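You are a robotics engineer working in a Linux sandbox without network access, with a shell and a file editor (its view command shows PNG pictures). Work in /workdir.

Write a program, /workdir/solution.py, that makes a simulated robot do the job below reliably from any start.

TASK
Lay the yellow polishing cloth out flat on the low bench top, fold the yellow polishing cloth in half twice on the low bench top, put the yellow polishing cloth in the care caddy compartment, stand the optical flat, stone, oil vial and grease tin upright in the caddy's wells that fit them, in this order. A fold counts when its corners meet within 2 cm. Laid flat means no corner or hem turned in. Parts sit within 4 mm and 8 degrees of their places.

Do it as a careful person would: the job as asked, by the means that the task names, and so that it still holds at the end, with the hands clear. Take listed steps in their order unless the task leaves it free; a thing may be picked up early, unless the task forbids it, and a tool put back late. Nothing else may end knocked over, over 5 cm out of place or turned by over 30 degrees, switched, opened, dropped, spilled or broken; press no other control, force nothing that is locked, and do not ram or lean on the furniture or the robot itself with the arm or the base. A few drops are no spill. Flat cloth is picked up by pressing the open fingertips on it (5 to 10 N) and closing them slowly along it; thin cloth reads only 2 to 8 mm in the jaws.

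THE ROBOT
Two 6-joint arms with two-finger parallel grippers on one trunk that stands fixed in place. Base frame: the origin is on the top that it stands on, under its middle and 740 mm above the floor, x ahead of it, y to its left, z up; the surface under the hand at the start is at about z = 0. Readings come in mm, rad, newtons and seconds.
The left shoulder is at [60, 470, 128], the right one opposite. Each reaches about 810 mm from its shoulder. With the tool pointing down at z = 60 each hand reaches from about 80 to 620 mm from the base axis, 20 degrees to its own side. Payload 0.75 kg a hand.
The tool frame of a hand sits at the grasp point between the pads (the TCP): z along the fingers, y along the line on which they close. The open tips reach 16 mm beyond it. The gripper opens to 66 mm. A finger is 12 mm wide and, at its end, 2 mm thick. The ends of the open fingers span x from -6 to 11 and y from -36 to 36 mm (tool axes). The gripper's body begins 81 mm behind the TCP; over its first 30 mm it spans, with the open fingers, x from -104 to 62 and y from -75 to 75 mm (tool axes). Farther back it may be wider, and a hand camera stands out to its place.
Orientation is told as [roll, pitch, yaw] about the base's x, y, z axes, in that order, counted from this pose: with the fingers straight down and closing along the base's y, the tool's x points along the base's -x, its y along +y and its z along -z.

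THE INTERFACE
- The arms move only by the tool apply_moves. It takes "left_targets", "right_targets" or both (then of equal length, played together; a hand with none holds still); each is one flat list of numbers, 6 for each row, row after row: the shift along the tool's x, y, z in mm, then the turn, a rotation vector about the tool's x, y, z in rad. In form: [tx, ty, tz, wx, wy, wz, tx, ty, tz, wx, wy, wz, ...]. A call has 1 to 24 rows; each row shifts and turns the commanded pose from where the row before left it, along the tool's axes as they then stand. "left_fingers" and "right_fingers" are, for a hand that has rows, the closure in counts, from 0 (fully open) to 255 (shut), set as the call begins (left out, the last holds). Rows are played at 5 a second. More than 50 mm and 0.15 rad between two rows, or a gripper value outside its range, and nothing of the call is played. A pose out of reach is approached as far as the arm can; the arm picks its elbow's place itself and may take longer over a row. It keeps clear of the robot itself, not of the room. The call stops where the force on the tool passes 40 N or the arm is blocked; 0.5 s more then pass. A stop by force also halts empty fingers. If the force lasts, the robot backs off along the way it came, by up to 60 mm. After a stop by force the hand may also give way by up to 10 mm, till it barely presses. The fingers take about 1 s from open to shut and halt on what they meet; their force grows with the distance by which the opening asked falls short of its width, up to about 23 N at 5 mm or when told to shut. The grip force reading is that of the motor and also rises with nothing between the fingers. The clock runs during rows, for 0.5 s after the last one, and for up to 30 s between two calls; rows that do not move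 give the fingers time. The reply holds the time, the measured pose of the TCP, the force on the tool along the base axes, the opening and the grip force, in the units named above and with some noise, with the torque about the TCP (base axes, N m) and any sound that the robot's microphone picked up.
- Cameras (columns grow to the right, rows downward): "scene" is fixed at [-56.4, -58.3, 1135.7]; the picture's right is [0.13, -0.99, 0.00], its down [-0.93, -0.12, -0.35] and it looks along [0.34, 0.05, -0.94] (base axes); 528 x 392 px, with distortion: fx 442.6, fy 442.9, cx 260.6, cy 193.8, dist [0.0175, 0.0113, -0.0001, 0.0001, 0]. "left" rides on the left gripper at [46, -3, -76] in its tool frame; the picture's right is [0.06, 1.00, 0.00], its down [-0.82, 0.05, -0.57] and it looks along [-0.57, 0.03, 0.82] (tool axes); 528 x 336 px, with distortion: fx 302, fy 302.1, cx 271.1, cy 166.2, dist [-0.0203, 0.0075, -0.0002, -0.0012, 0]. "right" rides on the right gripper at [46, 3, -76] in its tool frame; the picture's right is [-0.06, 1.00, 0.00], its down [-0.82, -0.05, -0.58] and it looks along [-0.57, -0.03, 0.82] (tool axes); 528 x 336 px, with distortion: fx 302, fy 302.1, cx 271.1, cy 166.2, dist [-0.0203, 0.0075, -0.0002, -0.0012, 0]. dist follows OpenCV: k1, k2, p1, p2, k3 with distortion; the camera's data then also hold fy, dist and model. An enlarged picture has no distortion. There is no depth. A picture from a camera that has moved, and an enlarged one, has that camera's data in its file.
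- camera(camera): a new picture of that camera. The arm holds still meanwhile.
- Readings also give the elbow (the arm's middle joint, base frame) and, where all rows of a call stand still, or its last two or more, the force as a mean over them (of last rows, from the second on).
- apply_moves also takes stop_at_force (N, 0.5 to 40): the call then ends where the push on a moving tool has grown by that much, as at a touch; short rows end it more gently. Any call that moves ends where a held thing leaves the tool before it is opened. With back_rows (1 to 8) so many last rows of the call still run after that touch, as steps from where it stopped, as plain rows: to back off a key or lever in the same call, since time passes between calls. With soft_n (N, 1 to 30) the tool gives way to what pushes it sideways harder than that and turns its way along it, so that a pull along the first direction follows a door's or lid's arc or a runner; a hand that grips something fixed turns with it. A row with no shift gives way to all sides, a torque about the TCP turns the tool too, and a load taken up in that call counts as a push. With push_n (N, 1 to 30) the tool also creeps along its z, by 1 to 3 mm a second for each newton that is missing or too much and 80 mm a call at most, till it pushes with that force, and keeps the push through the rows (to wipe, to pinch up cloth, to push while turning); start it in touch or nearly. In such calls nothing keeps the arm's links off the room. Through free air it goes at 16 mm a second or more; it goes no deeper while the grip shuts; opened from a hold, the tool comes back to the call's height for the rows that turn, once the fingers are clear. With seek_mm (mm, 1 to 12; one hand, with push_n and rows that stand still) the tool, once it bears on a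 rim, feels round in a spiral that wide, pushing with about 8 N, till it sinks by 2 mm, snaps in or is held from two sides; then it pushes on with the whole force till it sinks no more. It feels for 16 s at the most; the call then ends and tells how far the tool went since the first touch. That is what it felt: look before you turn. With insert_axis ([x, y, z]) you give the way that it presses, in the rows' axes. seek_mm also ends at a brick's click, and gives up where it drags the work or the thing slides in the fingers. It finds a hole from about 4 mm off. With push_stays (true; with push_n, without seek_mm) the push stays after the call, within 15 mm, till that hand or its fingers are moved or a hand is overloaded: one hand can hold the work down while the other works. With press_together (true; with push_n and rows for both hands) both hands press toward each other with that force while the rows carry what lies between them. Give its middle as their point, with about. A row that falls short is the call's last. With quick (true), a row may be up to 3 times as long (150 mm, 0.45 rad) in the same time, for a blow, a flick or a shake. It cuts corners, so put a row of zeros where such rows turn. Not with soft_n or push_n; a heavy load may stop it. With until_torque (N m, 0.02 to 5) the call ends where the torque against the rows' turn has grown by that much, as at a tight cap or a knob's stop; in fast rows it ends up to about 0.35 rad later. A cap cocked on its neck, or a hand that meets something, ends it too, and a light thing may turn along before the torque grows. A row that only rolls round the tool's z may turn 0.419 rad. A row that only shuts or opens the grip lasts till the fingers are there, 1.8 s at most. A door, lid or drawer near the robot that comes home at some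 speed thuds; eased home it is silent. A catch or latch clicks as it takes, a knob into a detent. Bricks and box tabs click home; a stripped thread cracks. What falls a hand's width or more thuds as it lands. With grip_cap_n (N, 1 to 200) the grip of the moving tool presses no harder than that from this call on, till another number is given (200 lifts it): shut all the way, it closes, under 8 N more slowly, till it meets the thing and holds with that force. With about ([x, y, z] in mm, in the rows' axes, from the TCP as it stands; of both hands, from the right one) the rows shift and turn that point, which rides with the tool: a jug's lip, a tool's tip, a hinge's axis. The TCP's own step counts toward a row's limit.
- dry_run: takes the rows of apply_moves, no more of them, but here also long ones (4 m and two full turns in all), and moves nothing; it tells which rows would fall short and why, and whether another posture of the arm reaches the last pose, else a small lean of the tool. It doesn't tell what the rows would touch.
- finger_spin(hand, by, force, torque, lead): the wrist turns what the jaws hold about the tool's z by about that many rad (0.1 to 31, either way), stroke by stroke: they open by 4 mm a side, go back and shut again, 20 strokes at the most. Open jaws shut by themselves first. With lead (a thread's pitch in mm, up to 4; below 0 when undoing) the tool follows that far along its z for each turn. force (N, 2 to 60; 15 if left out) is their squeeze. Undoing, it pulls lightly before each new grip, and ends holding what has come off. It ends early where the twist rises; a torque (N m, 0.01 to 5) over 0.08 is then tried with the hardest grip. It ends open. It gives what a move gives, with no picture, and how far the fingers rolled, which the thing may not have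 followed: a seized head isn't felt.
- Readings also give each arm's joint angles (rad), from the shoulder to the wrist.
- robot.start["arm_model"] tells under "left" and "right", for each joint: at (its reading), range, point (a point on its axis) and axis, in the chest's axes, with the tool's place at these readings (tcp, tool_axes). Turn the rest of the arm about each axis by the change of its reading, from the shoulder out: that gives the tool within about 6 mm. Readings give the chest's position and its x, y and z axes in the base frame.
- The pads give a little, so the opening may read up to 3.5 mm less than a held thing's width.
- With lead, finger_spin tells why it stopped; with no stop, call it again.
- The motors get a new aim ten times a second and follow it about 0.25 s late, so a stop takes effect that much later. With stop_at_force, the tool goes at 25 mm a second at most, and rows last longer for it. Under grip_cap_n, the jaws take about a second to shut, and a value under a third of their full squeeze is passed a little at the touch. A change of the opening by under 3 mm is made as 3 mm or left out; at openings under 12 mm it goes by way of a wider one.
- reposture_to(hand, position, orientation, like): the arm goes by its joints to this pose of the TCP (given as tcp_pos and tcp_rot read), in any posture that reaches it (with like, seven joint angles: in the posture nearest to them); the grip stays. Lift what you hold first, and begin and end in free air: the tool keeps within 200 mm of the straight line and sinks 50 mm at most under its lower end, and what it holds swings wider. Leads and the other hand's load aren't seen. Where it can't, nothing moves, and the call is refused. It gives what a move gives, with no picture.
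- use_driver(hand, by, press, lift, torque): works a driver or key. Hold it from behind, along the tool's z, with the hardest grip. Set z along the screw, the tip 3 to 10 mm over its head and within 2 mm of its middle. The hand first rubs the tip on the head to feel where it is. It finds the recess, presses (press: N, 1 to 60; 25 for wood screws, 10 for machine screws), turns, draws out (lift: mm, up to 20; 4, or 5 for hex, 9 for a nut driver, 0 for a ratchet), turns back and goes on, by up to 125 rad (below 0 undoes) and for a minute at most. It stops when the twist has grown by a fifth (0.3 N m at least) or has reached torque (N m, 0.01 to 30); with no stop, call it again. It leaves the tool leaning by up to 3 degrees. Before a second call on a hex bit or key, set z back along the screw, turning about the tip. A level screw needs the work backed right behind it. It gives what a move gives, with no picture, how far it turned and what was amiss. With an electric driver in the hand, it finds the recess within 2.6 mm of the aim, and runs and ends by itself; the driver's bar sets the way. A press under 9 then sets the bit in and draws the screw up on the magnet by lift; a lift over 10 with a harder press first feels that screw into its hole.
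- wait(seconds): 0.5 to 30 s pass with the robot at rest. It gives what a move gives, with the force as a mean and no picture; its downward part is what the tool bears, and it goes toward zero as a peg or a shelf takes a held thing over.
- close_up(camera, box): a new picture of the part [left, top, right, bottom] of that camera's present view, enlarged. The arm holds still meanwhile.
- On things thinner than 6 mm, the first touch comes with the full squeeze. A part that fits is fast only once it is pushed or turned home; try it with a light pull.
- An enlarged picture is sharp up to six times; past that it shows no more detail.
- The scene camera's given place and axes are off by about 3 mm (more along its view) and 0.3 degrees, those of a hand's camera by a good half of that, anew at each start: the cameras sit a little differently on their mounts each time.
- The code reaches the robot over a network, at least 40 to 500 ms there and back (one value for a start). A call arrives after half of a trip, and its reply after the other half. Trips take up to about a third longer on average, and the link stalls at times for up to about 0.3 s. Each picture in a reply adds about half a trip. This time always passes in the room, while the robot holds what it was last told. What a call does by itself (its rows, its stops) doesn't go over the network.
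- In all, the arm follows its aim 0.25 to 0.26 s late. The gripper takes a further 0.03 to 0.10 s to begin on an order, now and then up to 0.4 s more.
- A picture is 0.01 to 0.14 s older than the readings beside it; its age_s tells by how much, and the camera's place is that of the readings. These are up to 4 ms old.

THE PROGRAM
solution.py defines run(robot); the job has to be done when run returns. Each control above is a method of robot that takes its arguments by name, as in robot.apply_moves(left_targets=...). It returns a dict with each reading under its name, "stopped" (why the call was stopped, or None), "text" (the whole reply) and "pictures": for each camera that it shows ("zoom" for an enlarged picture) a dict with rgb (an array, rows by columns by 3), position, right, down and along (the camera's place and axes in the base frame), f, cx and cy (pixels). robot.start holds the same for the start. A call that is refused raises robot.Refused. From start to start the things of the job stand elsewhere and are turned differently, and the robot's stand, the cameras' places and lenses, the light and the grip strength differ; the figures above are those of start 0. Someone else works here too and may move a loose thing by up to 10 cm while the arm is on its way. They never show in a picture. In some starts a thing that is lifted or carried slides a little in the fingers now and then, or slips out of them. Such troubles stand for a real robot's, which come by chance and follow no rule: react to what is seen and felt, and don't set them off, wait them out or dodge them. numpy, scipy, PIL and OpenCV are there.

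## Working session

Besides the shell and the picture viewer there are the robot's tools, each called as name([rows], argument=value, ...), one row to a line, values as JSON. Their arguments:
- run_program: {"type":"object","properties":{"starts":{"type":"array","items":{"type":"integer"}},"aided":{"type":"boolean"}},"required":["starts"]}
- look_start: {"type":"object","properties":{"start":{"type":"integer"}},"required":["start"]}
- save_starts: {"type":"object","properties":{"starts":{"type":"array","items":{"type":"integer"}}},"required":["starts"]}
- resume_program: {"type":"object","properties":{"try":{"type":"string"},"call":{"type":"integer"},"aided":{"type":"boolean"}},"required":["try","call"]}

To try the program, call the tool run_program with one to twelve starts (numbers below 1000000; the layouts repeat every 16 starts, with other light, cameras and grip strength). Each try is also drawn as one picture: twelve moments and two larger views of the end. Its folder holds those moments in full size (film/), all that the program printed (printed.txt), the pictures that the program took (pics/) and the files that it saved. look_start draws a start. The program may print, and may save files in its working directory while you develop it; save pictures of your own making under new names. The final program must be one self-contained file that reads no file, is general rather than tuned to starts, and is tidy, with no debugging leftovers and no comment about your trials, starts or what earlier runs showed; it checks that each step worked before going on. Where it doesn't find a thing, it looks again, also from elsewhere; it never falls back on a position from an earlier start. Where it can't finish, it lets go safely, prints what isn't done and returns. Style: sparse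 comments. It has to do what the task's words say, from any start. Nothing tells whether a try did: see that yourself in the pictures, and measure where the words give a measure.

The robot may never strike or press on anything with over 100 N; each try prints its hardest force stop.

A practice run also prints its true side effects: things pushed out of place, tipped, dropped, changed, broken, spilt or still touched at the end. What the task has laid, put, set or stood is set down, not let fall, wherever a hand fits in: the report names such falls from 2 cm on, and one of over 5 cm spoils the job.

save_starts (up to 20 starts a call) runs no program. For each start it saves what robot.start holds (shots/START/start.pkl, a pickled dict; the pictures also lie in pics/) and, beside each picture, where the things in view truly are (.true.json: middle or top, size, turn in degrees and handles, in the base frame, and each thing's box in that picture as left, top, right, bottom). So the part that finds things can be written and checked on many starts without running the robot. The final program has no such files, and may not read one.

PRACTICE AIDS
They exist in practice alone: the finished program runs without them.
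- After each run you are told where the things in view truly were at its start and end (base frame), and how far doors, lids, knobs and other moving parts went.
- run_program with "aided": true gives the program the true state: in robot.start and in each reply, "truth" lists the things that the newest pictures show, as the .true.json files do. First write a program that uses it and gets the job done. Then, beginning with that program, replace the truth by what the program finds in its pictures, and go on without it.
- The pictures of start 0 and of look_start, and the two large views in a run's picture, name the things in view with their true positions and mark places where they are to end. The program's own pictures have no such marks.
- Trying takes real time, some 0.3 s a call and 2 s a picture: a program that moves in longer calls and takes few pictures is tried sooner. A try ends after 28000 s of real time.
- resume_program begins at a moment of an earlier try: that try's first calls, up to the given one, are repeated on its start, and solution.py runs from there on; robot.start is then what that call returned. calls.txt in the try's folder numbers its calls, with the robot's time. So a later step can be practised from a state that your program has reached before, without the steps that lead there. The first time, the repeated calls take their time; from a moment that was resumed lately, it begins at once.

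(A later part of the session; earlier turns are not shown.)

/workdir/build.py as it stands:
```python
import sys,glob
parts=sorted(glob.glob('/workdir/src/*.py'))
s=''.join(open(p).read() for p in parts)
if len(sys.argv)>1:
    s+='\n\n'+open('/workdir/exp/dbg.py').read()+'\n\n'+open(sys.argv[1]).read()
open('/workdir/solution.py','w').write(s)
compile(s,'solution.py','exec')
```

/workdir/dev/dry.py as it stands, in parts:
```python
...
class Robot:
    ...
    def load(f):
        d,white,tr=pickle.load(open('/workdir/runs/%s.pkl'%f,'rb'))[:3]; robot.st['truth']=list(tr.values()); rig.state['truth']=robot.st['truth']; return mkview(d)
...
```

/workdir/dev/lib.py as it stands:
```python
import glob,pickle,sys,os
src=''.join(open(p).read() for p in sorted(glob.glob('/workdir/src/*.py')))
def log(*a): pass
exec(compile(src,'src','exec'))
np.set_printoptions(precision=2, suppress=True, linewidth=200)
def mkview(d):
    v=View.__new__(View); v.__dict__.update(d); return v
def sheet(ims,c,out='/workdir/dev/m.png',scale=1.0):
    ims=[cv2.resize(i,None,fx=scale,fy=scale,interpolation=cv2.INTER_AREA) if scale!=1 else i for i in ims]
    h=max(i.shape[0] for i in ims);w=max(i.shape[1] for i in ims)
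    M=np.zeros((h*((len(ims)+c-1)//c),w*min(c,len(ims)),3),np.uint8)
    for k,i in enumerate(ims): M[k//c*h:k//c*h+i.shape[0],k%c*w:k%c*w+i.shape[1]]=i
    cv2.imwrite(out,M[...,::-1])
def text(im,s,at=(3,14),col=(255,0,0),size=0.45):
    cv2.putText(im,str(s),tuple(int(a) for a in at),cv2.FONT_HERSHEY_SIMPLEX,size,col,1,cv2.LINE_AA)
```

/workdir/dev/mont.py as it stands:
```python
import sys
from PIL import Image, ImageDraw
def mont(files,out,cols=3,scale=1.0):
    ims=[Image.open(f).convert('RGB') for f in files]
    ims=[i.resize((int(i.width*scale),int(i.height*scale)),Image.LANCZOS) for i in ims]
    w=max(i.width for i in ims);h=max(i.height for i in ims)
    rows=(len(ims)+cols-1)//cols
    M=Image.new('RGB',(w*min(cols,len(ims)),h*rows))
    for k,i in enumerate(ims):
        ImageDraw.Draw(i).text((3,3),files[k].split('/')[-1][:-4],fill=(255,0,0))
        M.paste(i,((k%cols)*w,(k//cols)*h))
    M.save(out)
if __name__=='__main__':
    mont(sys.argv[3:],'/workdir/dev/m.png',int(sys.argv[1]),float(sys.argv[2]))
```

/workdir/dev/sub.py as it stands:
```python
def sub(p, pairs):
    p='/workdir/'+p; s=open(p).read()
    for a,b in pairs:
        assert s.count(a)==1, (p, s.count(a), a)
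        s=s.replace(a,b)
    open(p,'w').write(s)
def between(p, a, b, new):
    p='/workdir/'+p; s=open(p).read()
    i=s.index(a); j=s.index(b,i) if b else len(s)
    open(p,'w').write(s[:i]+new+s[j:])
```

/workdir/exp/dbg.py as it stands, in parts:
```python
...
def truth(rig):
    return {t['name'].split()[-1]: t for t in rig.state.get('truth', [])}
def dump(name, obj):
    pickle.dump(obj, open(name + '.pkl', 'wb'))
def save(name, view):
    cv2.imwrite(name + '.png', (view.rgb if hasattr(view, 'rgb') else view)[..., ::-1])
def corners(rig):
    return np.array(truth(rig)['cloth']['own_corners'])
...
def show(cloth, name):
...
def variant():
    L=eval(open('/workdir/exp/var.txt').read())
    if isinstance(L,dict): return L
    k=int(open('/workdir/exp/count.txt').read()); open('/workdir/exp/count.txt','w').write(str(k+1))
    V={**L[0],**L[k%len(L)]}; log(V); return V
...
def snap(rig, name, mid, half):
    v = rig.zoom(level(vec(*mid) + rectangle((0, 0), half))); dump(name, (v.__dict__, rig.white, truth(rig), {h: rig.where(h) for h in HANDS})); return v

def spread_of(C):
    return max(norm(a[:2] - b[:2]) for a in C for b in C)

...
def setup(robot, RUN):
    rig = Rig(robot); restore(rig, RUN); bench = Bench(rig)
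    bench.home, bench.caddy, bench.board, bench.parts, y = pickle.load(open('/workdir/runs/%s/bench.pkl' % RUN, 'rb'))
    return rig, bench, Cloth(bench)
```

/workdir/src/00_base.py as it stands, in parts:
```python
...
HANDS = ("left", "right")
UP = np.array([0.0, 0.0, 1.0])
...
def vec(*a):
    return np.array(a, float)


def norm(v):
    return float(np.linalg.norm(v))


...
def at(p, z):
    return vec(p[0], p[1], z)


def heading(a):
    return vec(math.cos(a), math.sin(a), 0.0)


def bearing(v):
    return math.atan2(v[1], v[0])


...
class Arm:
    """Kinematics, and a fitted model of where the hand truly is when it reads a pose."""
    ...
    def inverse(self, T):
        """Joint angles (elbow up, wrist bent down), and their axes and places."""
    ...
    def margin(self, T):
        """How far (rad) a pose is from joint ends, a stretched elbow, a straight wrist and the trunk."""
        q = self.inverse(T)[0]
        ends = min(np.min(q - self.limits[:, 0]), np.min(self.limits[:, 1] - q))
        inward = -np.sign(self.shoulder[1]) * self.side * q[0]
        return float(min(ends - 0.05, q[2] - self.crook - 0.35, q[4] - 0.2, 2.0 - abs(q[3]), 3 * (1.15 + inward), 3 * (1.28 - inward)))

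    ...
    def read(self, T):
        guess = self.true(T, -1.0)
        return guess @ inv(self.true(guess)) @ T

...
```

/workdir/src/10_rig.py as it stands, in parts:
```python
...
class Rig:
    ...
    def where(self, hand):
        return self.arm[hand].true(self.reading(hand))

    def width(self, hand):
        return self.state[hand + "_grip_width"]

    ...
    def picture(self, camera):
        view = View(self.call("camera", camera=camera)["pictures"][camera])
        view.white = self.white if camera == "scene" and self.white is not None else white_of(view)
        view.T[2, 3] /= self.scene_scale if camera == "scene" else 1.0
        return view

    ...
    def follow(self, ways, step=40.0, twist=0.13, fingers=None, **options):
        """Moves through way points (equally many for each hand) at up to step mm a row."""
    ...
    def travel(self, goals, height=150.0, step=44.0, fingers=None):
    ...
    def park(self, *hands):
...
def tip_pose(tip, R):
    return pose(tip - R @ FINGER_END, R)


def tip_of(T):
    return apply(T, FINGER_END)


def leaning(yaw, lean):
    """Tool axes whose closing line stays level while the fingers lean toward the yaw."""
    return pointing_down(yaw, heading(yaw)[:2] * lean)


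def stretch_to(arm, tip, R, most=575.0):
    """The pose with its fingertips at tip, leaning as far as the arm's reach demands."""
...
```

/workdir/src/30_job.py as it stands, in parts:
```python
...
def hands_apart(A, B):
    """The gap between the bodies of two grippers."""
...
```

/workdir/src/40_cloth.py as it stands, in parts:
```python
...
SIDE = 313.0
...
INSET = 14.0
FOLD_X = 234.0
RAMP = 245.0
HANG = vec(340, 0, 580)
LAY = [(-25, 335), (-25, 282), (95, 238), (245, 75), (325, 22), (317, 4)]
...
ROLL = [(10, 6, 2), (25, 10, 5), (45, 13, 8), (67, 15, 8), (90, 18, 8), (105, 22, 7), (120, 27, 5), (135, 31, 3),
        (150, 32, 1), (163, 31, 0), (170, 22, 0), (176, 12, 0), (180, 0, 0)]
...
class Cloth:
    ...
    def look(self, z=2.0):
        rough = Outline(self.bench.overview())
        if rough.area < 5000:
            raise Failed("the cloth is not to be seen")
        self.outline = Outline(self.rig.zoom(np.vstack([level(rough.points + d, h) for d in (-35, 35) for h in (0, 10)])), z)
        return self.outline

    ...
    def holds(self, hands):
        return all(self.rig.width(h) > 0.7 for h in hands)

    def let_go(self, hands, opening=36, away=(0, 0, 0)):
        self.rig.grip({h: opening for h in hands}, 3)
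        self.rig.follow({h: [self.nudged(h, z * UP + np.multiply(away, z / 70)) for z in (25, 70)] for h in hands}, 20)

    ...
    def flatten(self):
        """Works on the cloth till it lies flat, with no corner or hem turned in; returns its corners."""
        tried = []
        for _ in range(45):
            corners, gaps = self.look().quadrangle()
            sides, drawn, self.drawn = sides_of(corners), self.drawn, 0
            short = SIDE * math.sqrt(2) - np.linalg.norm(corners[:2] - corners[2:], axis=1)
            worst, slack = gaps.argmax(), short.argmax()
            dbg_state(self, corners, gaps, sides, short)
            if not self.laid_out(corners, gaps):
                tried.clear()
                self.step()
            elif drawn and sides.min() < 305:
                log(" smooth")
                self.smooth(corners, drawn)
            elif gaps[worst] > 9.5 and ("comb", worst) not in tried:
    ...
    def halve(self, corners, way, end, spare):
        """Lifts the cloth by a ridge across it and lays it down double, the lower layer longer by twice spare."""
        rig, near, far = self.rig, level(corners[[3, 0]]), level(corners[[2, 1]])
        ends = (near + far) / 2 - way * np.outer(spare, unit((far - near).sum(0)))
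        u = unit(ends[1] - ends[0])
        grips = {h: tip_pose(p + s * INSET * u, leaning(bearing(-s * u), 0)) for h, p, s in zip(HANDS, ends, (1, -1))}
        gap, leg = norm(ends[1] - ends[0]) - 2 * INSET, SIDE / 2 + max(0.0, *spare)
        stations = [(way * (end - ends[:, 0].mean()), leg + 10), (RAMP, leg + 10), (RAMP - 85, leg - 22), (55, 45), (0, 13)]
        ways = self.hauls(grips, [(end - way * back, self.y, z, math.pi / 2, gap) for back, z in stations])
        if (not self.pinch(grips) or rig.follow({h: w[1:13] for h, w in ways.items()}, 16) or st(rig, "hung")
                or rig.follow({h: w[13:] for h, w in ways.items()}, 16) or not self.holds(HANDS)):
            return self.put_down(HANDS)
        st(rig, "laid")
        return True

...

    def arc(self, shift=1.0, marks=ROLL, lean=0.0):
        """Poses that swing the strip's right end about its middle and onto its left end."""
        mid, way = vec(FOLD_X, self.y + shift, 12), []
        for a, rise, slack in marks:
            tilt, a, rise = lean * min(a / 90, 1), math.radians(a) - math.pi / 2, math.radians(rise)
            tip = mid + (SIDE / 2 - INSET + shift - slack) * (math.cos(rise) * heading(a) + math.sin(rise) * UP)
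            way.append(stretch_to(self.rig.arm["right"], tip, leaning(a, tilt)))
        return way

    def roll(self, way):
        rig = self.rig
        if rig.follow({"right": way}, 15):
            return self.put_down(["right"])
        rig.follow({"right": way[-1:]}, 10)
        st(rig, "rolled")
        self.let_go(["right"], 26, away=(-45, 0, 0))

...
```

```bash
cd /workdir
cd dev; cat > ed.py <<'E'
from sub import *
sub('src/40_cloth.py',[
('''        gap, leg = norm(ends[1] - ends[0]) - 2 * INSET, SIDE / 2 + max(0.0, *spare)
        stations = [(way * (end - ends[:, 0].mean()), leg + 10), (RAMP, leg + 10), (RAMP - 85, leg - 22), (55, 45), (0, 13)]
''','''        gap, leg = norm(ends[1] - ends[0]) - 2 * INSET, HANGS + max(0.0, *spare)
        stations = [(way * (end - ends[:, 0].mean()), leg + 22), (RAMP, leg + 22), (RAMP - 8, leg + 6), (RAMP - 130, leg - 26), (45, 42), (0, 13)]
'''),
('''                or rig.follow({h: w[13:] for h, w in ways.items()}, 16) or not self.holds(HANDS)):''',
'''                or rig.follow({h: w[16:17] for h, w in ways.items()}, 16) or st(rig, "ramp")
                or rig.follow({h: w[17:] for h, w in ways.items()}, 16) or not self.holds(HANDS)):'''),
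('RAMP = 245.0\n','RAMP = 250.0\nHANGS = 138.0\nSKEW = 7.0\n'),
('''            short = SIDE * math.sqrt(2) - np.linalg.norm(corners[:2] - corners[2:], axis=1)
''','''            short = SIDE * math.sqrt(2) + vec(SKEW, -SKEW) - np.linalg.norm(corners[:2] - corners[2:], axis=1)
'''),
])
between('src/40_cloth.py','    def arc(self','    def roll(self','''    def arc(self, end, marks=ROLL):
        """Poses that swing the strip's right end about its middle and to this place on its left end."""
        start = tip_of(self.rig.where("right"))
        mid, out, way = at(start + end, 24) / 2, at(start - end, 0) / 2, []
        for a, rise, slack in marks:
            a, rise = bearing(out) + math.radians(a), math.radians(rise)
            tip = mid + (norm(out) - slack) * (math.cos(rise) * heading(a) + math.sin(rise) * UP)
            way.append(stretch_to(self.rig.arm["right"], tip, leaning(a, 0)))
        return way

''')
E
python3 ed.py; cd ..; cat > exp/e53.py <<'E'
REC = []
def st(rig, name):
    rig.picture('scene'); t = truth(rig)['cloth']
    tips = [tip_of(rig.where(h)) for h in HANDS]
    REC.append((name, np.array(t['own_corners']), np.array(t['corners']), tips, [rig.width(h) for h in HANDS]))

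def report():
    flat = REC[0][1]; o = np.argsort([bearing(c[:2] - flat[:, :2].mean(0)) for c in flat])[[3, 2, 1, 0]]
    f = lambda a: '(' + ','.join('%d' % round(x) for x in a) + ')'
    for name, C, _, tips, w in REC:
        C = C[o]
        if name == 'flat': print('flat e %.1f' % ((norm(C[1] - C[3]) - norm(C[0] - C[2])) / 2 ** .5), 'z', C[:, 2])
        elif name in ('ramp', 'laid', 'left'): print(name, 'L2-L1', f(C[1] - C[0]), 'L3-L4', f(C[2] - C[3]), 'L1', f(C[0]), 'L4', f(C[3]), *map(f, tips))
        elif name in ('p8', 'free', 'stowed'): print(name, 'L4', f(C[3]), 'rel L1 L2 L3', *[f(c - C[3]) for c in C[:3]], 'spread %.1f' % spread_of(C))

def main(robot):
    global SKEW
    V = variant(); print(V); rig, bench, cloth = setup(robot, V['run']); SKEW = V['skew']
    Q = cloth.flatten(); st(rig, 'flat')
    if not cloth.halve(Q, -1, FOLD_X, V.get('spare', (0, 0))): return
    B = tip_of(rig.where('left'))
    cloth.let_go(["left"], away=(-12, 0, 0)); rig.park("left"); st(rig, 'left'); print('strip call', rig.calls)
    snap(rig, 's0', (300, cloth.y), vec(110, 190))
    way = cloth.arc(B + vec(*V['end'], 0), V.get('marks', ROLL)); k = V.get('k', 9)
    rig.follow({'right': way[:k]}, 15); st(rig, 'p8'); cloth.roll(way[k:])
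    cloth.look(4); show(cloth, 'f0'); st(rig, 'free'); dump('rec0', ({}, REC)); report()
E
echo "[{'run':'070_start0','skew':7,'end':(7,4)},{'run':'070_start10'},{'run':'070_start9'}]" > exp/var.txt; echo 0 > exp/count.txt; python3 build.py exp/e53.py; for s in 0 10 9; do grep -n "" runs/070_start$s/calls.txt | sed -n "$(grep -B3 'FOLD 0' runs/070_start$s/log.txt | grep -o 'call [0-9]*' | cut -d' ' -f2 | awk '{print $1-2","$1+1}')p" | cut -c1-120; done
```

```text
160:160 284.1 s apply_moves
161:161 284.3 s camera
162:162 284.6 s close_up
163:163 285.0 s camera
237:237 427.3 s apply_moves
238:238 427.4 s camera
239:239 427.8 s close_up
240:240 428.1 s camera
219:219 411.3 s apply_moves
220:220 411.7 s camera
221:221 412.2 s close_up
222:222 412.9 s camera
```

```bash
cd /workdir; python3 - <<'E'
s=open('exp/e53.py').read()
s=s.replace("V = variant(); print(V); rig, bench, cloth = setup(robot, V['run'])","V = variant(); print(V); T = {284: 0, 427: 10, 411: 9}; rig, bench, cloth = setup(robot, '070_start%d' % T[min(T, key=lambda t: abs(t - robot.start['time_s']))])")
open('exp/e53.py','w').write(s)
E
echo "{'skew':7,'end':(7,4)}" > exp/var.txt; python3 build.py exp/e53.py
```

```text
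(no output)
```

resume_program(try="070_start0", call=161, aided=true)

```text
start 0: the program ran to its end; ended at 434 s after 89 calls; force stops 0; side effects: none; picture: runs/071_start0/film.png
truly, at the start (base frame, mm): yellow polishing cloth middle [420.0, 336.0, 20.0], its own corners [[476.0, 338.0, 1.0], [420.0, 444.0, 16.0], [404.0, 343.0, 84.0], [357.0, 239.0, 1.0]], 24% lying open; low bench top top [230.0, -200.0, 0.0], turned 90.0 degrees; care caddy compartment top [417.0, -125.0, 5.0], turned 161.0 degrees; wooden care caddy middle [405.0, -158.0, 11.0], turned 161.0 degrees; round optical flat middle [302.0, 496.0, 34.0], turned -50.0 degrees; red deburring stone middle [232.0, 338.0, 35.0], turned 44.0 degrees; small oil vial middle [245.0, 252.0, 54.0], turned 174.0 degrees; small grease tin middle [267.0, 402.0, 36.0], turned 88.0 degrees; grey care kit board middle [266.0, 375.0, 9.0], turned 88.0 degrees
truly, at the end (base frame, mm): yellow polishing cloth middle [302.0, 44.0, 4.0], its own corners [[371.0, 124.0, 8.0], [380.0, 108.0, 6.0], [378.0, 116.0, 1.0], [379.0, 121.0, 3.0]], 26% lying open; low bench top top [230.0, -200.0, 0.0], turned 90.0 degrees; care caddy compartment top [417.0, -415.0, 5.0], turned 160.0 degrees; wooden care caddy middle [405.0, -448.0, 11.0], turned 160.0 degrees; round optical flat middle [302.0, 496.0, 34.0], turned -50.0 degrees; red deburring stone middle [232.0, 338.0, 35.0], turned 44.0 degrees; small oil vial middle [245.0, 252.0, 54.0], turned 174.0 degrees; small grease tin middle [267.0, 402.0, 36.0], turned 88.0 degrees; grey care kit board middle [266.0, 375.0, 9.0], turned 88.0 degrees
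{'skew': 7, 'end': (7, 4)}
strip call 74
flat e 11.0 z [1. 1. 1. 1.]
ramp L2-L1 (5,5,5) L3-L4 (2,5,-2) L1 (487,117,5) L4 (477,-196,3) (476,98,147) (479,-186,141)
laid L2-L1 (1,5,2) L3-L4 (6,7,1) L1 (379,112,1) L4 (370,-206,1) (235,96,6) (236,-186,12)
left L2-L1 (2,5,2) L3-L4 (6,7,1) L1 (379,112,1) L4 (369,-206,1) (201,718,230) (236,-186,13)
p8 L4 (406,52,1) rel L1 L2 L3 (-27,60,0) (-25,65,2) (-4,20,5) spread 69.6
free L4 (380,108,6) rel L1 L2 L3 (-2,8,-5) (-1,13,-3) (-9,16,2) spread 18.4
```

resume_program(try="070_start10", call=238, aided=true)

```text
start 10: the program ran to its end; ended at 575 s after 87 calls; force stops 0; side effects: none; picture: runs/072_start10/film.png
truly, at the start (base frame, mm): yellow polishing cloth middle [547.0, 367.0, 21.0], its own corners [[584.0, 370.0, 1.0], [526.0, 456.0, 1.0], [608.0, 385.0, 8.0], [496.0, 216.0, 1.0]], 21% lying open; low bench top top [230.0, -200.0, 0.0], turned 90.0 degrees; care caddy compartment top [353.0, -81.0, 5.0], turned -148.0 degrees; wooden care caddy middle [372.0, -111.0, 11.0], turned -148.0 degrees; round optical flat middle [296.0, 234.0, 34.0], turned 40.0 degrees; red deburring stone middle [199.0, 304.0, 9.0], turned -63.0 degrees; small oil vial middle [297.0, 400.0, 54.0], turned 77.0 degrees; small grease tin middle [234.0, 376.0, 36.0], turned 35.0 degrees; grey care kit board middle [272.0, 359.0, 9.0], turned 91.0 degrees
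truly, at the end (base frame, mm): yellow polishing cloth middle [303.0, 41.0, 4.0], its own corners [[375.0, 120.0, 11.0], [382.0, 106.0, 6.0], [378.0, 110.0, 2.0], [382.0, 115.0, 4.0]], 27% lying open; low bench top top [230.0, -200.0, 0.0], turned 90.0 degrees; care caddy compartment top [359.0, -452.0, 5.0], turned -147.0 degrees; wooden care caddy middle [379.0, -481.0, 11.0], turned -147.0 degrees; round optical flat middle [296.0, 234.0, 34.0], turned 40.0 degrees; red deburring stone middle [199.0, 304.0, 9.0], turned -63.0 degrees; small oil vial middle [297.0, 400.0, 54.0], turned 77.0 degrees; small grease tin middle [234.0, 376.0, 36.0], turned 35.0 degrees; grey care kit board middle [272.0, 359.0, 9.0], turned 91.0 degrees
{'skew': 7, 'end': (7, 4)}
strip call 72
flat e 10.5 z [1. 1. 1. 1.]
ramp L2-L1 (7,1,2) L3-L4 (0,8,-3) L1 (486,114,8) L4 (470,-203,4) (475,95,146) (479,-186,138)
laid L2-L1 (4,3,2) L3-L4 (10,4,0) L1 (378,106,2) L4 (366,-211,1) (237,95,5) (237,-185,14)
left L2-L1 (4,3,1) L3-L4 (10,4,0) L1 (379,106,2) L4 (365,-211,1) (202,718,233) (236,-186,14)
p8 L4 (411,42,1) rel L1 L2 L3 (-32,64,1) (-28,68,3) (-2,20,5) spread 73.5
free L4 (382,106,6) rel L1 L2 L3 (-4,4,-4) (0,9,-2) (-7,14,5) spread 15.7
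```

```bash
cd /workdir; ls -lt --time-style=full-iso runs | head -4; ls -l --time-style=full-iso runs/07[12]*/log.txt
```

```text
total 652
drwxr-xr-x 4 agent agent 4096 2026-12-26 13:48:41.711459272 +0000 072_start10
drwxr-xr-x 4 agent agent 4096 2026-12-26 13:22:22.135392648 +0000 071_start0
drwxr-xr-x 4 agent agent 4096 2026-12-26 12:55:48.487325430 +0000 070_start10
-rw-r--r-- 1 agent agent 1106 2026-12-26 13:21:48.955391248 +0000 runs/071_start0/log.txt
-rw-r--r-- 1 agent agent 1098 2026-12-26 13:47:57.651457413 +0000 runs/072_start10/log.txt
```

```bash
cd /workdir; ls runs/071_start0/pics | tail -12; tail -16 runs/071_start0/calls.txt; cd dev; python3 - <<'E'
import cv2,glob,numpy as np
fs=sorted(glob.glob('../runs/071_start0/pics/*scene.png'))[-5:-2]+sorted(glob.glob('../runs/072_start10/pics/*scene.png'))[-5:-2]
print(fs)
ims=[cv2.resize(cv2.imread(f)[110:290,130:350],None,fx=2.2,fy=2.2,interpolation=cv2.INTER_CUBIC) for f in fs]
cv2.imwrite('m.png',np.vstack([np.hstack(ims[:3]),np.hstack(ims[3:])]))
E
```

```text
273_zoom.json
273_zoom.png
276_scene.json
276_scene.png
279_scene.json
279_scene.png
285_scene.json
285_scene.png
286_zoom.json
286_zoom.png
287_scene.json
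287_scene.png
235 408.8 s camera
236 409.0 s close_up
237 414.6 s apply_moves
238 416.5 s apply_moves
239 416.6 s camera
240 419.2 s apply_moves
241 420.1 s apply_moves
242 420.3 s camera
243 422.1 s apply_moves
244 423.9 s apply_moves
245 429.4 s apply_moves
246 431.5 s apply_moves
247 432.6 s apply_moves
248 432.8 s camera
249 433.1 s close_up
250 433.4 s camera
['../runs/071_start0/pics/272_scene.png', '../runs/071_start0/pics/276_scene.png', '../runs/071_start0/pics/279_scene.png', '../runs/072_start10/pics/353_scene.png', '../runs/072_start10/pics/357_scene.png', '../runs/072_start10/pics/360_scene.png']
```

View /workdir/dev/m.png

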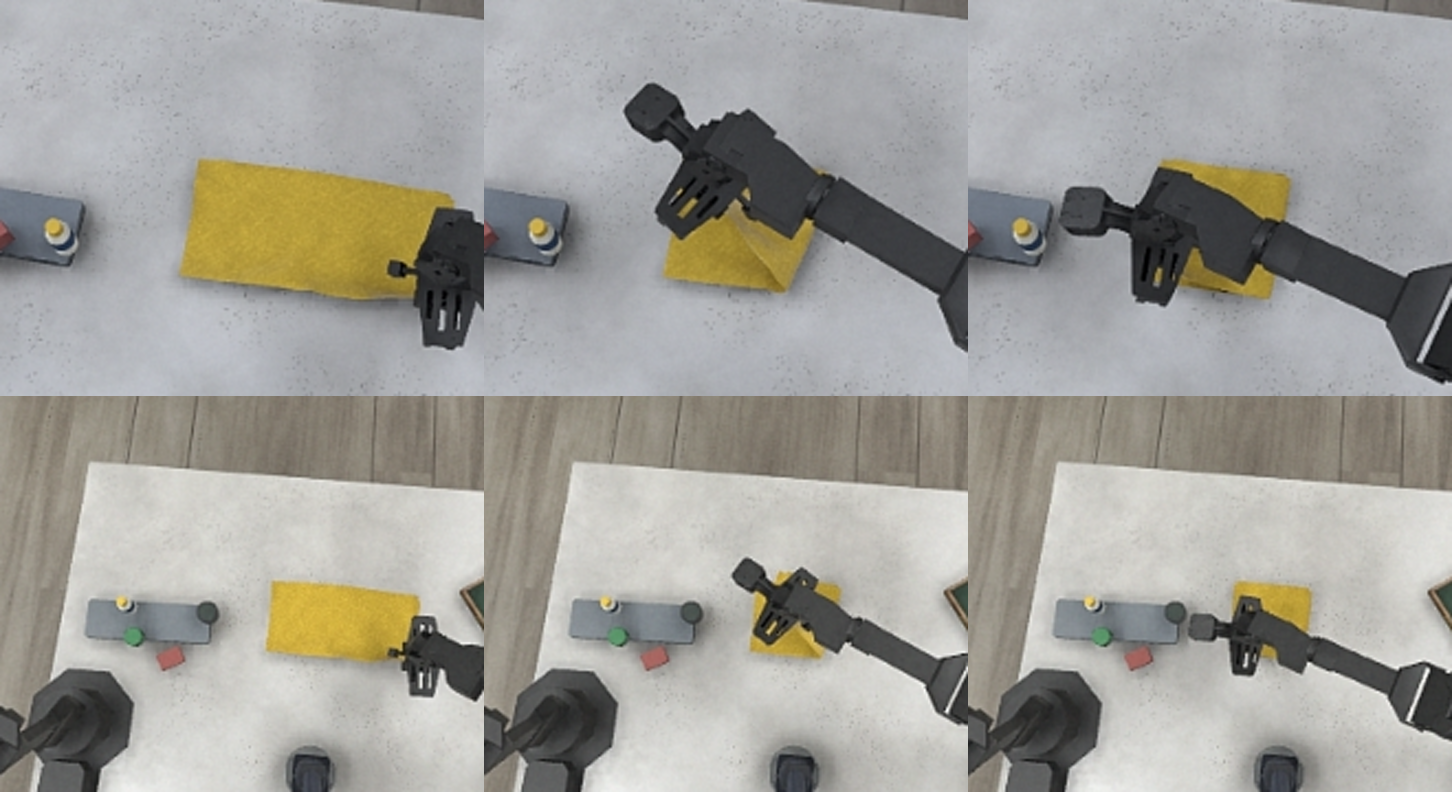

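```bash
cd /workdir; echo "{'skew':12,'end':(7,4)}" > exp/var.txt
```

```text
(no output)
```

resume_program(try="070_start10", call=238, aided=true)

```text
start 10: the program ran to its end; ended at 575 s after 88 calls; force stops 0; side effects: none; picture: runs/073_start10/film.png
truly, at the start (base frame, mm): yellow polishing cloth middle [547.0, 367.0, 21.0], its own corners [[584.0, 370.0, 1.0], [526.0, 456.0, 1.0], [608.0, 385.0, 8.0], [496.0, 216.0, 1.0]], 21% lying open; low bench top top [230.0, -200.0, 0.0], turned 90.0 degrees; care caddy compartment top [353.0, -81.0, 5.0], turned -148.0 degrees; wooden care caddy middle [372.0, -111.0, 11.0], turned -148.0 degrees; round optical flat middle [296.0, 234.0, 34.0], turned 40.0 degrees; red deburring stone middle [199.0, 304.0, 9.0], turned -63.0 degrees; small oil vial middle [297.0, 400.0, 54.0], turned 77.0 degrees; small grease tin middle [234.0, 376.0, 36.0], turned 35.0 degrees; grey care kit board middle [272.0, 359.0, 9.0], turned 91.0 degrees
truly, at the end (base frame, mm): yellow polishing cloth middle [302.0, 40.0, 4.0], its own corners [[375.0, 119.0, 11.0], [382.0, 104.0, 6.0], [374.0, 112.0, 3.0], [381.0, 116.0, 5.0]], 27% lying open; low bench top top [230.0, -200.0, 0.0], turned 90.0 degrees; care caddy compartment top [359.0, -452.0, 5.0], turned -147.0 degrees; wooden care caddy middle [379.0, -481.0, 11.0], turned -147.0 degrees; round optical flat middle [296.0, 234.0, 34.0], turned 40.0 degrees; red deburring stone middle [199.0, 304.0, 9.0], turned -63.0 degrees; small oil vial middle [297.0, 400.0, 54.0], turned 77.0 degrees; small grease tin middle [234.0, 376.0, 36.0], turned 35.0 degrees; grey care kit board middle [272.0, 359.0, 9.0], turned 91.0 degrees
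{'skew': 12, 'end': (7, 4)}
strip call 73
flat e 11.5 z [1. 2. 1. 1.]
ramp L2-L1 (8,1,3) L3-L4 (3,12,0) L1 (487,119,12) L4 (468,-198,1) (478,96,149) (479,-186,133)
laid L2-L1 (6,3,1) L3-L4 (13,4,0) L1 (374,108,1) L4 (363,-209,1) (236,95,9) (237,-183,16)
left L2-L1 (7,3,0) L3-L4 (12,4,0) L1 (375,108,2) L4 (363,-209,1) (202,718,229) (237,-184,16)
p8 L4 (408,44,1) rel L1 L2 L3 (-33,64,1) (-26,68,2) (-3,22,6) spread 72.8
free L4 (382,104,6) rel L1 L2 L3 (-8,8,-3) (-1,12,-1) (-7,15,5) spread 16.6
```

```bash
cd /workdir; grep -v "^c0\|pinch" runs/073*/log.txt | cut -c1-200
```

```text
   quad [312.1 314.1 313.3 311.9] [0.9 1.5 1.9 0.7] [ 12.  -11.6]
  tauten 15.5 15.8
   quad [307.  309.2 310.1 305.4] [1.4 0.4 0.4 0.1] [13.7  0.8]
  tauten 13.0 13.1
   quad [306.4 308.9 309.4 305.2] [1.6 0.3 0.6 0.3] [13.8  1.9]
  tauten 12.4 12.1
   quad [306.3 309.5 309.6 304.9] [2.  0.5 0.7 0.3] [13.3  2.1]
f0 [[375, 119, 11], [382, 104, 6], [374, 112, 3], [381, 116, 5]] sides [17.3 11.7  8.3  9. ] 0.27 top 23.0
f0 area 24868 t 574.2 call 87
```

```bash
cd /workdir; echo "{'skew':0,'end':(0,4),'spare':(2,-8)}" > exp/var.txt
```

```text
(no output)
```

resume_program(try="070_start10", call=238, aided=true)

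```text
start 10: the program ran to its end; ended at 499 s after 39 calls; force stops 0; side effects: none; picture: runs/074_start10/film.png
truly, at the start (base frame, mm): yellow polishing cloth middle [547.0, 367.0, 21.0], its own corners [[584.0, 370.0, 1.0], [526.0, 456.0, 1.0], [608.0, 385.0, 8.0], [496.0, 216.0, 1.0]], 21% lying open; low bench top top [230.0, -200.0, 0.0], turned 90.0 degrees; care caddy compartment top [353.0, -81.0, 5.0], turned -148.0 degrees; wooden care caddy middle [372.0, -111.0, 11.0], turned -148.0 degrees; round optical flat middle [296.0, 234.0, 34.0], turned 40.0 degrees; red deburring stone middle [199.0, 304.0, 9.0], turned -63.0 degrees; small oil vial middle [297.0, 400.0, 54.0], turned 77.0 degrees; small grease tin middle [234.0, 376.0, 36.0], turned 35.0 degrees; grey care kit board middle [272.0, 359.0, 9.0], turned 91.0 degrees
truly, at the end (base frame, mm): yellow polishing cloth middle [298.0, 44.0, 5.0], its own corners [[379.0, 126.0, 7.0], [353.0, 119.0, 7.0], [374.0, 107.0, 1.0], [378.0, 124.0, 1.0]], 27% lying open; low bench top top [230.0, -200.0, 0.0], turned 90.0 degrees; care caddy compartment top [359.0, -452.0, 5.0], turned -147.0 degrees; wooden care caddy middle [379.0, -481.0, 11.0], turned -147.0 degrees; round optical flat middle [296.0, 234.0, 34.0], turned 40.0 degrees; red deburring stone middle [199.0, 304.0, 9.0], turned -63.0 degrees; small oil vial middle [297.0, 400.0, 54.0], turned 77.0 degrees; small grease tin middle [234.0, 376.0, 36.0], turned 35.0 degrees; grey care kit board middle [272.0, 359.0, 9.0], turned 91.0 degrees
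{'skew': 0, 'end': (0, 4), 'spare': (2, -8)}
strip call 24
flat e 1.0 z [1. 1. 1. 1.]
ramp L2-L1 (5,7,4) L3-L4 (-8,15,-3) L1 (476,112,11) L4 (483,-204,10) (479,96,150) (479,-189,134)
laid L2-L1 (3,16,0) L3-L4 (48,14,-3) L1 (374,102,1) L4 (347,-213,4) (234,97,4) (238,-186,17)
left L2-L1 (3,16,0) L3-L4 (47,15,-3) L1 (375,102,1) L4 (347,-214,4) (200,718,230) (237,-187,17)
p8 L4 (384,63,6) rel L1 L2 L3 (-9,39,-4) (-6,56,-4) (26,6,0) spread 59.4
free L4 (353,119,7) rel L1 L2 L3 (21,-12,-6) (25,5,-6) (26,7,0) spread 26.9
```

```bash
cd /workdir; echo "{'skew':0,'end':(7,4),'spare':(0,0)}" > exp/var.txt
```

```text
(no output)
```

resume_program(try="070_start10", call=238, aided=true)

```text
start 10: the program ran to its end; ended at 499 s after 39 calls; force stops 0; side effects: none; picture: runs/075_start10/film.png
truly, at the start (base frame, mm): yellow polishing cloth middle [547.0, 367.0, 21.0], its own corners [[584.0, 370.0, 1.0], [526.0, 456.0, 1.0], [608.0, 385.0, 8.0], [496.0, 216.0, 1.0]], 21% lying open; low bench top top [230.0, -200.0, 0.0], turned 90.0 degrees; care caddy compartment top [353.0, -81.0, 5.0], turned -148.0 degrees; wooden care caddy middle [372.0, -111.0, 11.0], turned -148.0 degrees; round optical flat middle [296.0, 234.0, 34.0], turned 40.0 degrees; red deburring stone middle [199.0, 304.0, 9.0], turned -63.0 degrees; small oil vial middle [297.0, 400.0, 54.0], turned 77.0 degrees; small grease tin middle [234.0, 376.0, 36.0], turned 35.0 degrees; grey care kit board middle [272.0, 359.0, 9.0], turned 91.0 degrees
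truly, at the end (base frame, mm): yellow polishing cloth middle [301.0, 42.0, 5.0], its own corners [[365.0, 134.0, 8.0], [376.0, 113.0, 4.0], [373.0, 112.0, 1.0], [378.0, 111.0, 2.0]], 26% lying open; low bench top top [230.0, -200.0, 0.0], turned 90.0 degrees; care caddy compartment top [359.0, -452.0, 5.0], turned -147.0 degrees; wooden care caddy middle [379.0, -481.0, 11.0], turned -147.0 degrees; round optical flat middle [296.0, 234.0, 34.0], turned 40.0 degrees; red deburring stone middle [199.0, 304.0, 9.0], turned -63.0 degrees; small oil vial middle [297.0, 400.0, 54.0], turned 77.0 degrees; small grease tin middle [234.0, 376.0, 36.0], turned 35.0 degrees; grey care kit board middle [272.0, 359.0, 9.0], turned 91.0 degrees
{'skew': 0, 'end': (7, 4), 'spare': (0, 0)}
strip call 24
flat e 1.0 z [1. 1. 1. 1.]
ramp L2-L1 (18,-4,1) L3-L4 (3,7,0) L1 (475,119,12) L4 (465,-197,1) (480,96,149) (479,-189,136)
laid L2-L1 (6,-2,0) L3-L4 (10,-1,0) L1 (372,111,2) L4 (366,-206,1) (233,95,5) (237,-186,15)
left L2-L1 (5,-2,0) L3-L4 (10,-2,0) L1 (374,111,2) L4 (365,-206,1) (200,719,230) (236,-187,15)
p8 L4 (408,39,1) rel L1 L2 L3 (-34,72,1) (-30,70,1) (-4,29,7) spread 79.6
free L4 (376,113,4) rel L1 L2 L3 (-3,-1,-3) (2,-2,-2) (-11,21,4) spread 26.4
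```

```bash
cd /workdir; python3 - <<'E'
s=open('exp/e53.py').read()
s=s[:s.index("    cloth.let_go([\"left\"]")]+'''    cloth.let_go(["left"], away=(-12, 0, 0)); st(rig, 'left')
    arm = rig.arm['left']
    for yaw, lean in ((-2.2, 0.5), (-2.1, 0.45), (-2.0, 0.4), (-1.9, 0.3), (-1.9, 0.1)):
        T = tip_pose(vec(470, 130, 45), leaning(yaw, lean))
        if arm.margin(T) > 0.03: break
    print('cam', yaw, lean, arm.margin(T))
    rig.travel({'left': T}, 130, fingers={'left': 66})
    way = cloth.arc(B + vec(*V['end'], 0), V.get('marks', ROLL)); o = vec(FOLD_X, cloth.y, 0); ims = []
    flat = REC[0][1]; order = np.argsort([bearing(c[:2] - flat[:, :2].mean(0)) for c in flat])[[3, 2, 1, 0]]
    for k, T in enumerate(way):
        rig.follow({'right': [T]}, 15); st(rig, 'q%d' % k); C = REC[-1][1][order] - o
        log(k, (tip_of(rig.where('right')) - o).round(), 'L4', C[3].round(), 'L3-L4', C[2] - C[3], 'L1', C[0].round())
        if k: ims.append(rig.picture('left').rgb[::-1, ::-1])
    save('roll', np.vstack([np.hstack(ims[i:i + 3]) for i in (0, 3, 6, 9)]))
    st(rig, 'free'); report()
'''
open('exp/e54.py','w').write(s)
E
python3 build.py exp/e54.py; cd dev; python3 - <<'E'
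from lib import *
import pickle
s=pickle.load(open('../shots/10/start.pkl','rb'))
arm=Arm(s['arm_model']['left'],np.array(s['chest position']))
for yaw, lean in ((-2.2, 0.5), (-2.1, 0.45), (-2.0, 0.4), (-1.9, 0.3), (-1.9, 0.1)):
    T = tip_pose(vec(470, 130, 45), leaning(yaw, lean)); print(yaw,lean,arm.margin(T),arm.inverse(T)[0], min(hands_apart(T,tip_pose(vec(234,-45,12)+142*(math.cos(e)*heading(a)+math.sin(e)*UP),leaning(a,0))) for a,e in np.radians([(0,18),(15,22),(30,27),(45,31),(60,32)])))
E
```

```text
-2.2 0.5 0.43647268095084474 [ 0.5   0.74  1.09  0.5   1.41 -1.8 ] 0.0
-2.1 0.45 0.4821820807048624 [ 0.52  0.69  1.16  0.46  1.33 -1.7 ] 0.0
-2.0 0.4 0.517665134570276 [ 0.54  0.65  1.2   0.42  1.26 -1.59] 0.0
-1.9 0.3 0.5378858383480982 [ 0.58  0.63  1.22  0.31  1.23 -1.41] 0.0
-1.9 0.1 0.49929296742582147 [ 0.66  0.67  1.12  0.1   1.32 -1.26] 0.0
```

```bash
cd /workdir/dev; python3 - <<'E'
from lib import *
import pickle
s=pickle.load(open('../shots/10/start.pkl','rb'))
arm=Arm(s['arm_model']['left'],np.array(s['chest position']))
for p in ((520,100),(540,80),(500,150),(530,140),(560,120)):
  for lean in (0.5,0.7):
    yaw=bearing(vec(330,-45)-p)
    T = tip_pose(at(p, 30), leaning(yaw, lean)); print(p,round(yaw,2),lean,round(arm.margin(T),2), round(min(hands_apart(T,tip_pose(vec(234,-45,12)+142*(math.cos(e)*heading(a)+math.sin(e)*UP),leaning(a,0))) for a,e in np.radians([(-20,15),(0,18),(15,22),(30,27),(45,31),(60,32)]))))
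E
```

```text
(520, 100) -2.49 0.5 -0.34 20
(520, 100) -2.49 0.7 -0.34 49
(540, 80) -2.6 0.5 -0.34 31
(540, 80) -2.6 0.7 -0.34 59
(500, 150) -2.29 0.5 0.3 31
(500, 150) -2.29 0.7 0.22 58
(530, 140) -2.4 0.5 -0.34 50
(530, 140) -2.4 0.7 -0.34 78
(560, 120) -2.52 0.5 -0.34 65
(560, 120) -2.52 0.7 -0.34 93
```

```bash
cd /workdir; python3 - <<'E'
s=open('exp/e54.py').read()
a=s.index("    arm = rig.arm['left']"); b=s.index("    rig.travel({'left': T}")
s=s[:a]+"    T = tip_pose(vec(505, 135, 35), leaning(-2.4, 0.65)); T = T if rig.arm['left'].margin(T) > 0.05 else tip_pose(vec(500, 150, 35), leaning(-2.29, 0.65))\n"+s[b:]
open('exp/e54.py','w').write(s)
E
python3 build.py exp/e54.py
```

```text
(no output)
```

resume_program(try="070_start10", call=238, aided=true)

```text
start 10: the program ran to its end; ended at 503 s after 64 calls; force stops 0; side effects: ck cloth is still touched; picture: runs/076_start10/film.png
truly, at the start (base frame, mm): yellow polishing cloth middle [547.0, 367.0, 21.0], its own corners [[584.0, 370.0, 1.0], [526.0, 456.0, 1.0], [608.0, 385.0, 8.0], [496.0, 216.0, 1.0]], 21% lying open; low bench top top [230.0, -200.0, 0.0], turned 90.0 degrees; care caddy compartment top [353.0, -81.0, 5.0], turned -148.0 degrees; wooden care caddy middle [372.0, -111.0, 11.0], turned -148.0 degrees; round optical flat middle [296.0, 234.0, 34.0], turned 40.0 degrees; red deburring stone middle [199.0, 304.0, 9.0], turned -63.0 degrees; small oil vial middle [297.0, 400.0, 54.0], turned 77.0 degrees; small grease tin middle [234.0, 376.0, 36.0], turned 35.0 degrees; grey care kit board middle [272.0, 359.0, 9.0], turned 91.0 degrees
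truly, at the end (base frame, mm): yellow polishing cloth middle [303.0, 40.0, 5.0], its own corners [[372.0, 127.0, 9.0], [381.0, 108.0, 4.0], [374.0, 111.0, 1.0], [380.0, 111.0, 2.0]], 27% lying open; low bench top top [230.0, -200.0, 0.0], turned 90.0 degrees; care caddy compartment top [359.0, -452.0, 5.0], turned -147.0 degrees; wooden care caddy middle [379.0, -481.0, 11.0], turned -147.0 degrees; round optical flat middle [296.0, 234.0, 34.0], turned 40.0 degrees; red deburring stone middle [199.0, 304.0, 9.0], turned -63.0 degrees; small oil vial middle [297.0, 400.0, 54.0], turned 77.0 degrees; small grease tin middle [234.0, 376.0, 36.0], turned 35.0 degrees; grey care kit board middle [272.0, 359.0, 9.0], turned 91.0 degrees
{'skew': 0, 'end': (7, 4), 'spare': (0, 0)}
flat e 1.0 z [1. 1. 1. 1.]
ramp L2-L1 (21,-6,4) L3-L4 (2,6,0) L1 (485,119,11) L4 (473,-198,1) (480,96,149) (478,-188,136)
laid L2-L1 (6,-2,0) L3-L4 (10,-1,0) L1 (374,111,2) L4 (367,-207,1) (234,97,3) (237,-187,14)
left L2-L1 (6,-1,0) L3-L4 (10,-1,0) L1 (374,110,2) L4 (367,-207,1) (221,102,66) (237,-187,14)
free L4 (381,108,4) rel L1 L2 L3 (-7,3,-3) (-1,3,-2) (-9,19,5) spread 21.0
```

```bash
cd /workdir; tail -13 runs/076*/log.txt; python3 dev/mont.py 1 0.95 runs/076*/roll.png
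```

```text
0 [  25. -138.   31.] L4 [ 133. -162.    1.] L3-L4 [10. -1.  0.] L1 [140. 155.   2.]
1 [  61. -122.   35.] L4 [ 133. -162.    1.] L3-L4 [ 9. -1.  0.] L1 [140. 155.   2.]
2 [ 96. -93.  42.] L4 [ 133. -162.    1.] L3-L4 [10.  0.  0.] L1 [140. 155.   2.]
3 [129. -52.  47.] L4 [ 131. -161.    4.] L3-L4 [12. -1. -2.] L1 [140. 155.   2.]
4 [134.   0.  54.] L4 [ 157. -124.    6.] L3-L4 [31. 24.  1.] L1 [140. 155.   2.]
5 [128.  35.  64.] L4 [188. -69.   1.] L3-L4 [18. 27.  7.] L1 [140. 155.   2.]
6 [113.  61.  61.] L4 [198. -27.   1.] L3-L4 [11. 29.  6.] L1 [140. 155.   2.]
7 [89. 84. 84.] L4 [190.  46.   1.] L3-L4 [ 0. 29.  8.] L1 [140. 155.   2.]
8 [ 67. 106.  87.] L4 [175.  94.   1.] L3-L4 [-4. 25.  8.] L1 [140. 155.   2.]
9 [ 43. 120.  91.] L4 [150. 135.   3.] L3-L4 [-7. 20. 10.] L1 [140. 156.   2.]
10 [ 32. 134.  77.] L4 [148. 146.   4.] L3-L4 [-8. 17.  9.] L1 [140. 156.   1.]
11 [ 18. 144.  42.] L4 [148. 150.   4.] L3-L4 [-8. 19.  6.] L1 [140. 156.   1.]
12 [  6. 147.  13.] L4 [147. 153.   4.] L3-L4 [-9. 19.  5.] L1 [140. 156.   1.]
```

View /workdir/dev/m.png

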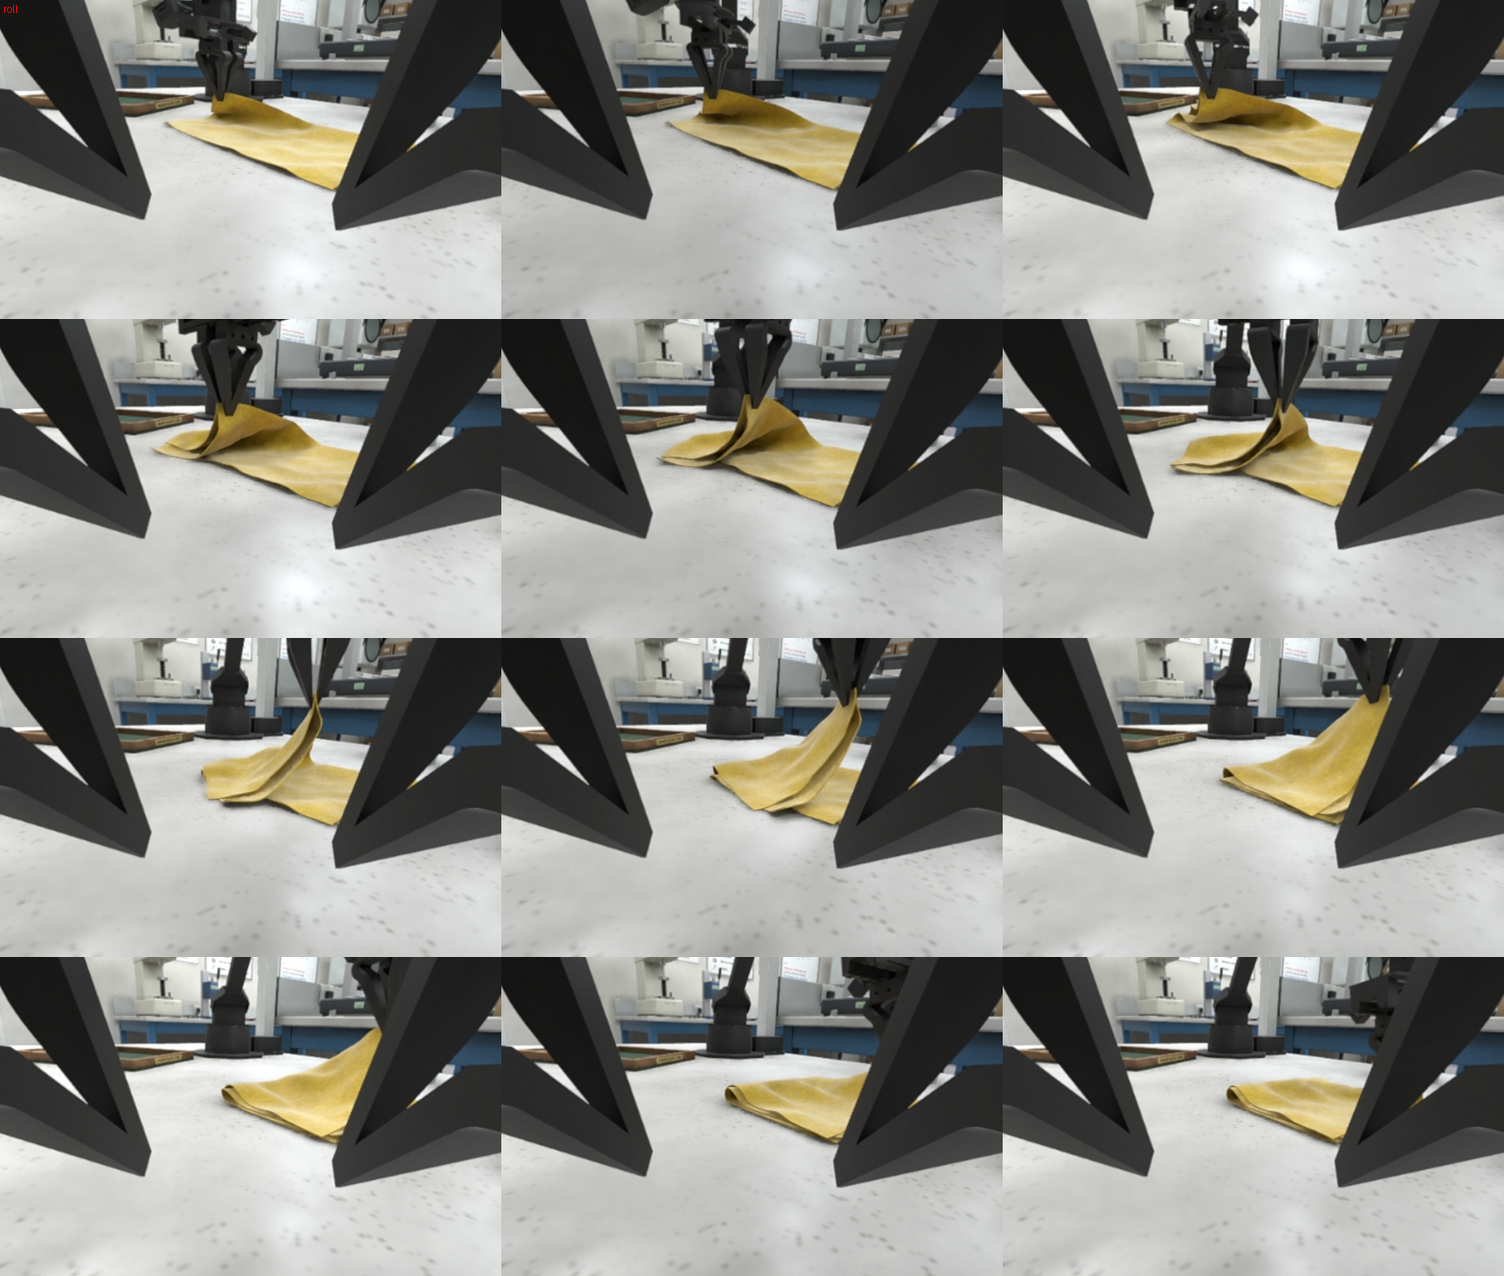

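```bash
cd /workdir; echo "{'skew':0,'end':(7,4),'spare':(0,0),'marks':[(10,3,2),(25,5,5),(45,6,8),(67,6,8),(90,7,6),(105,9,5),(120,18,4),(135,32,3),(150,40,1),(163,37,0),(170,24,0),(176,12,0),(180,0,0)]}" > exp/var.txt
```

```text
(no output)
```

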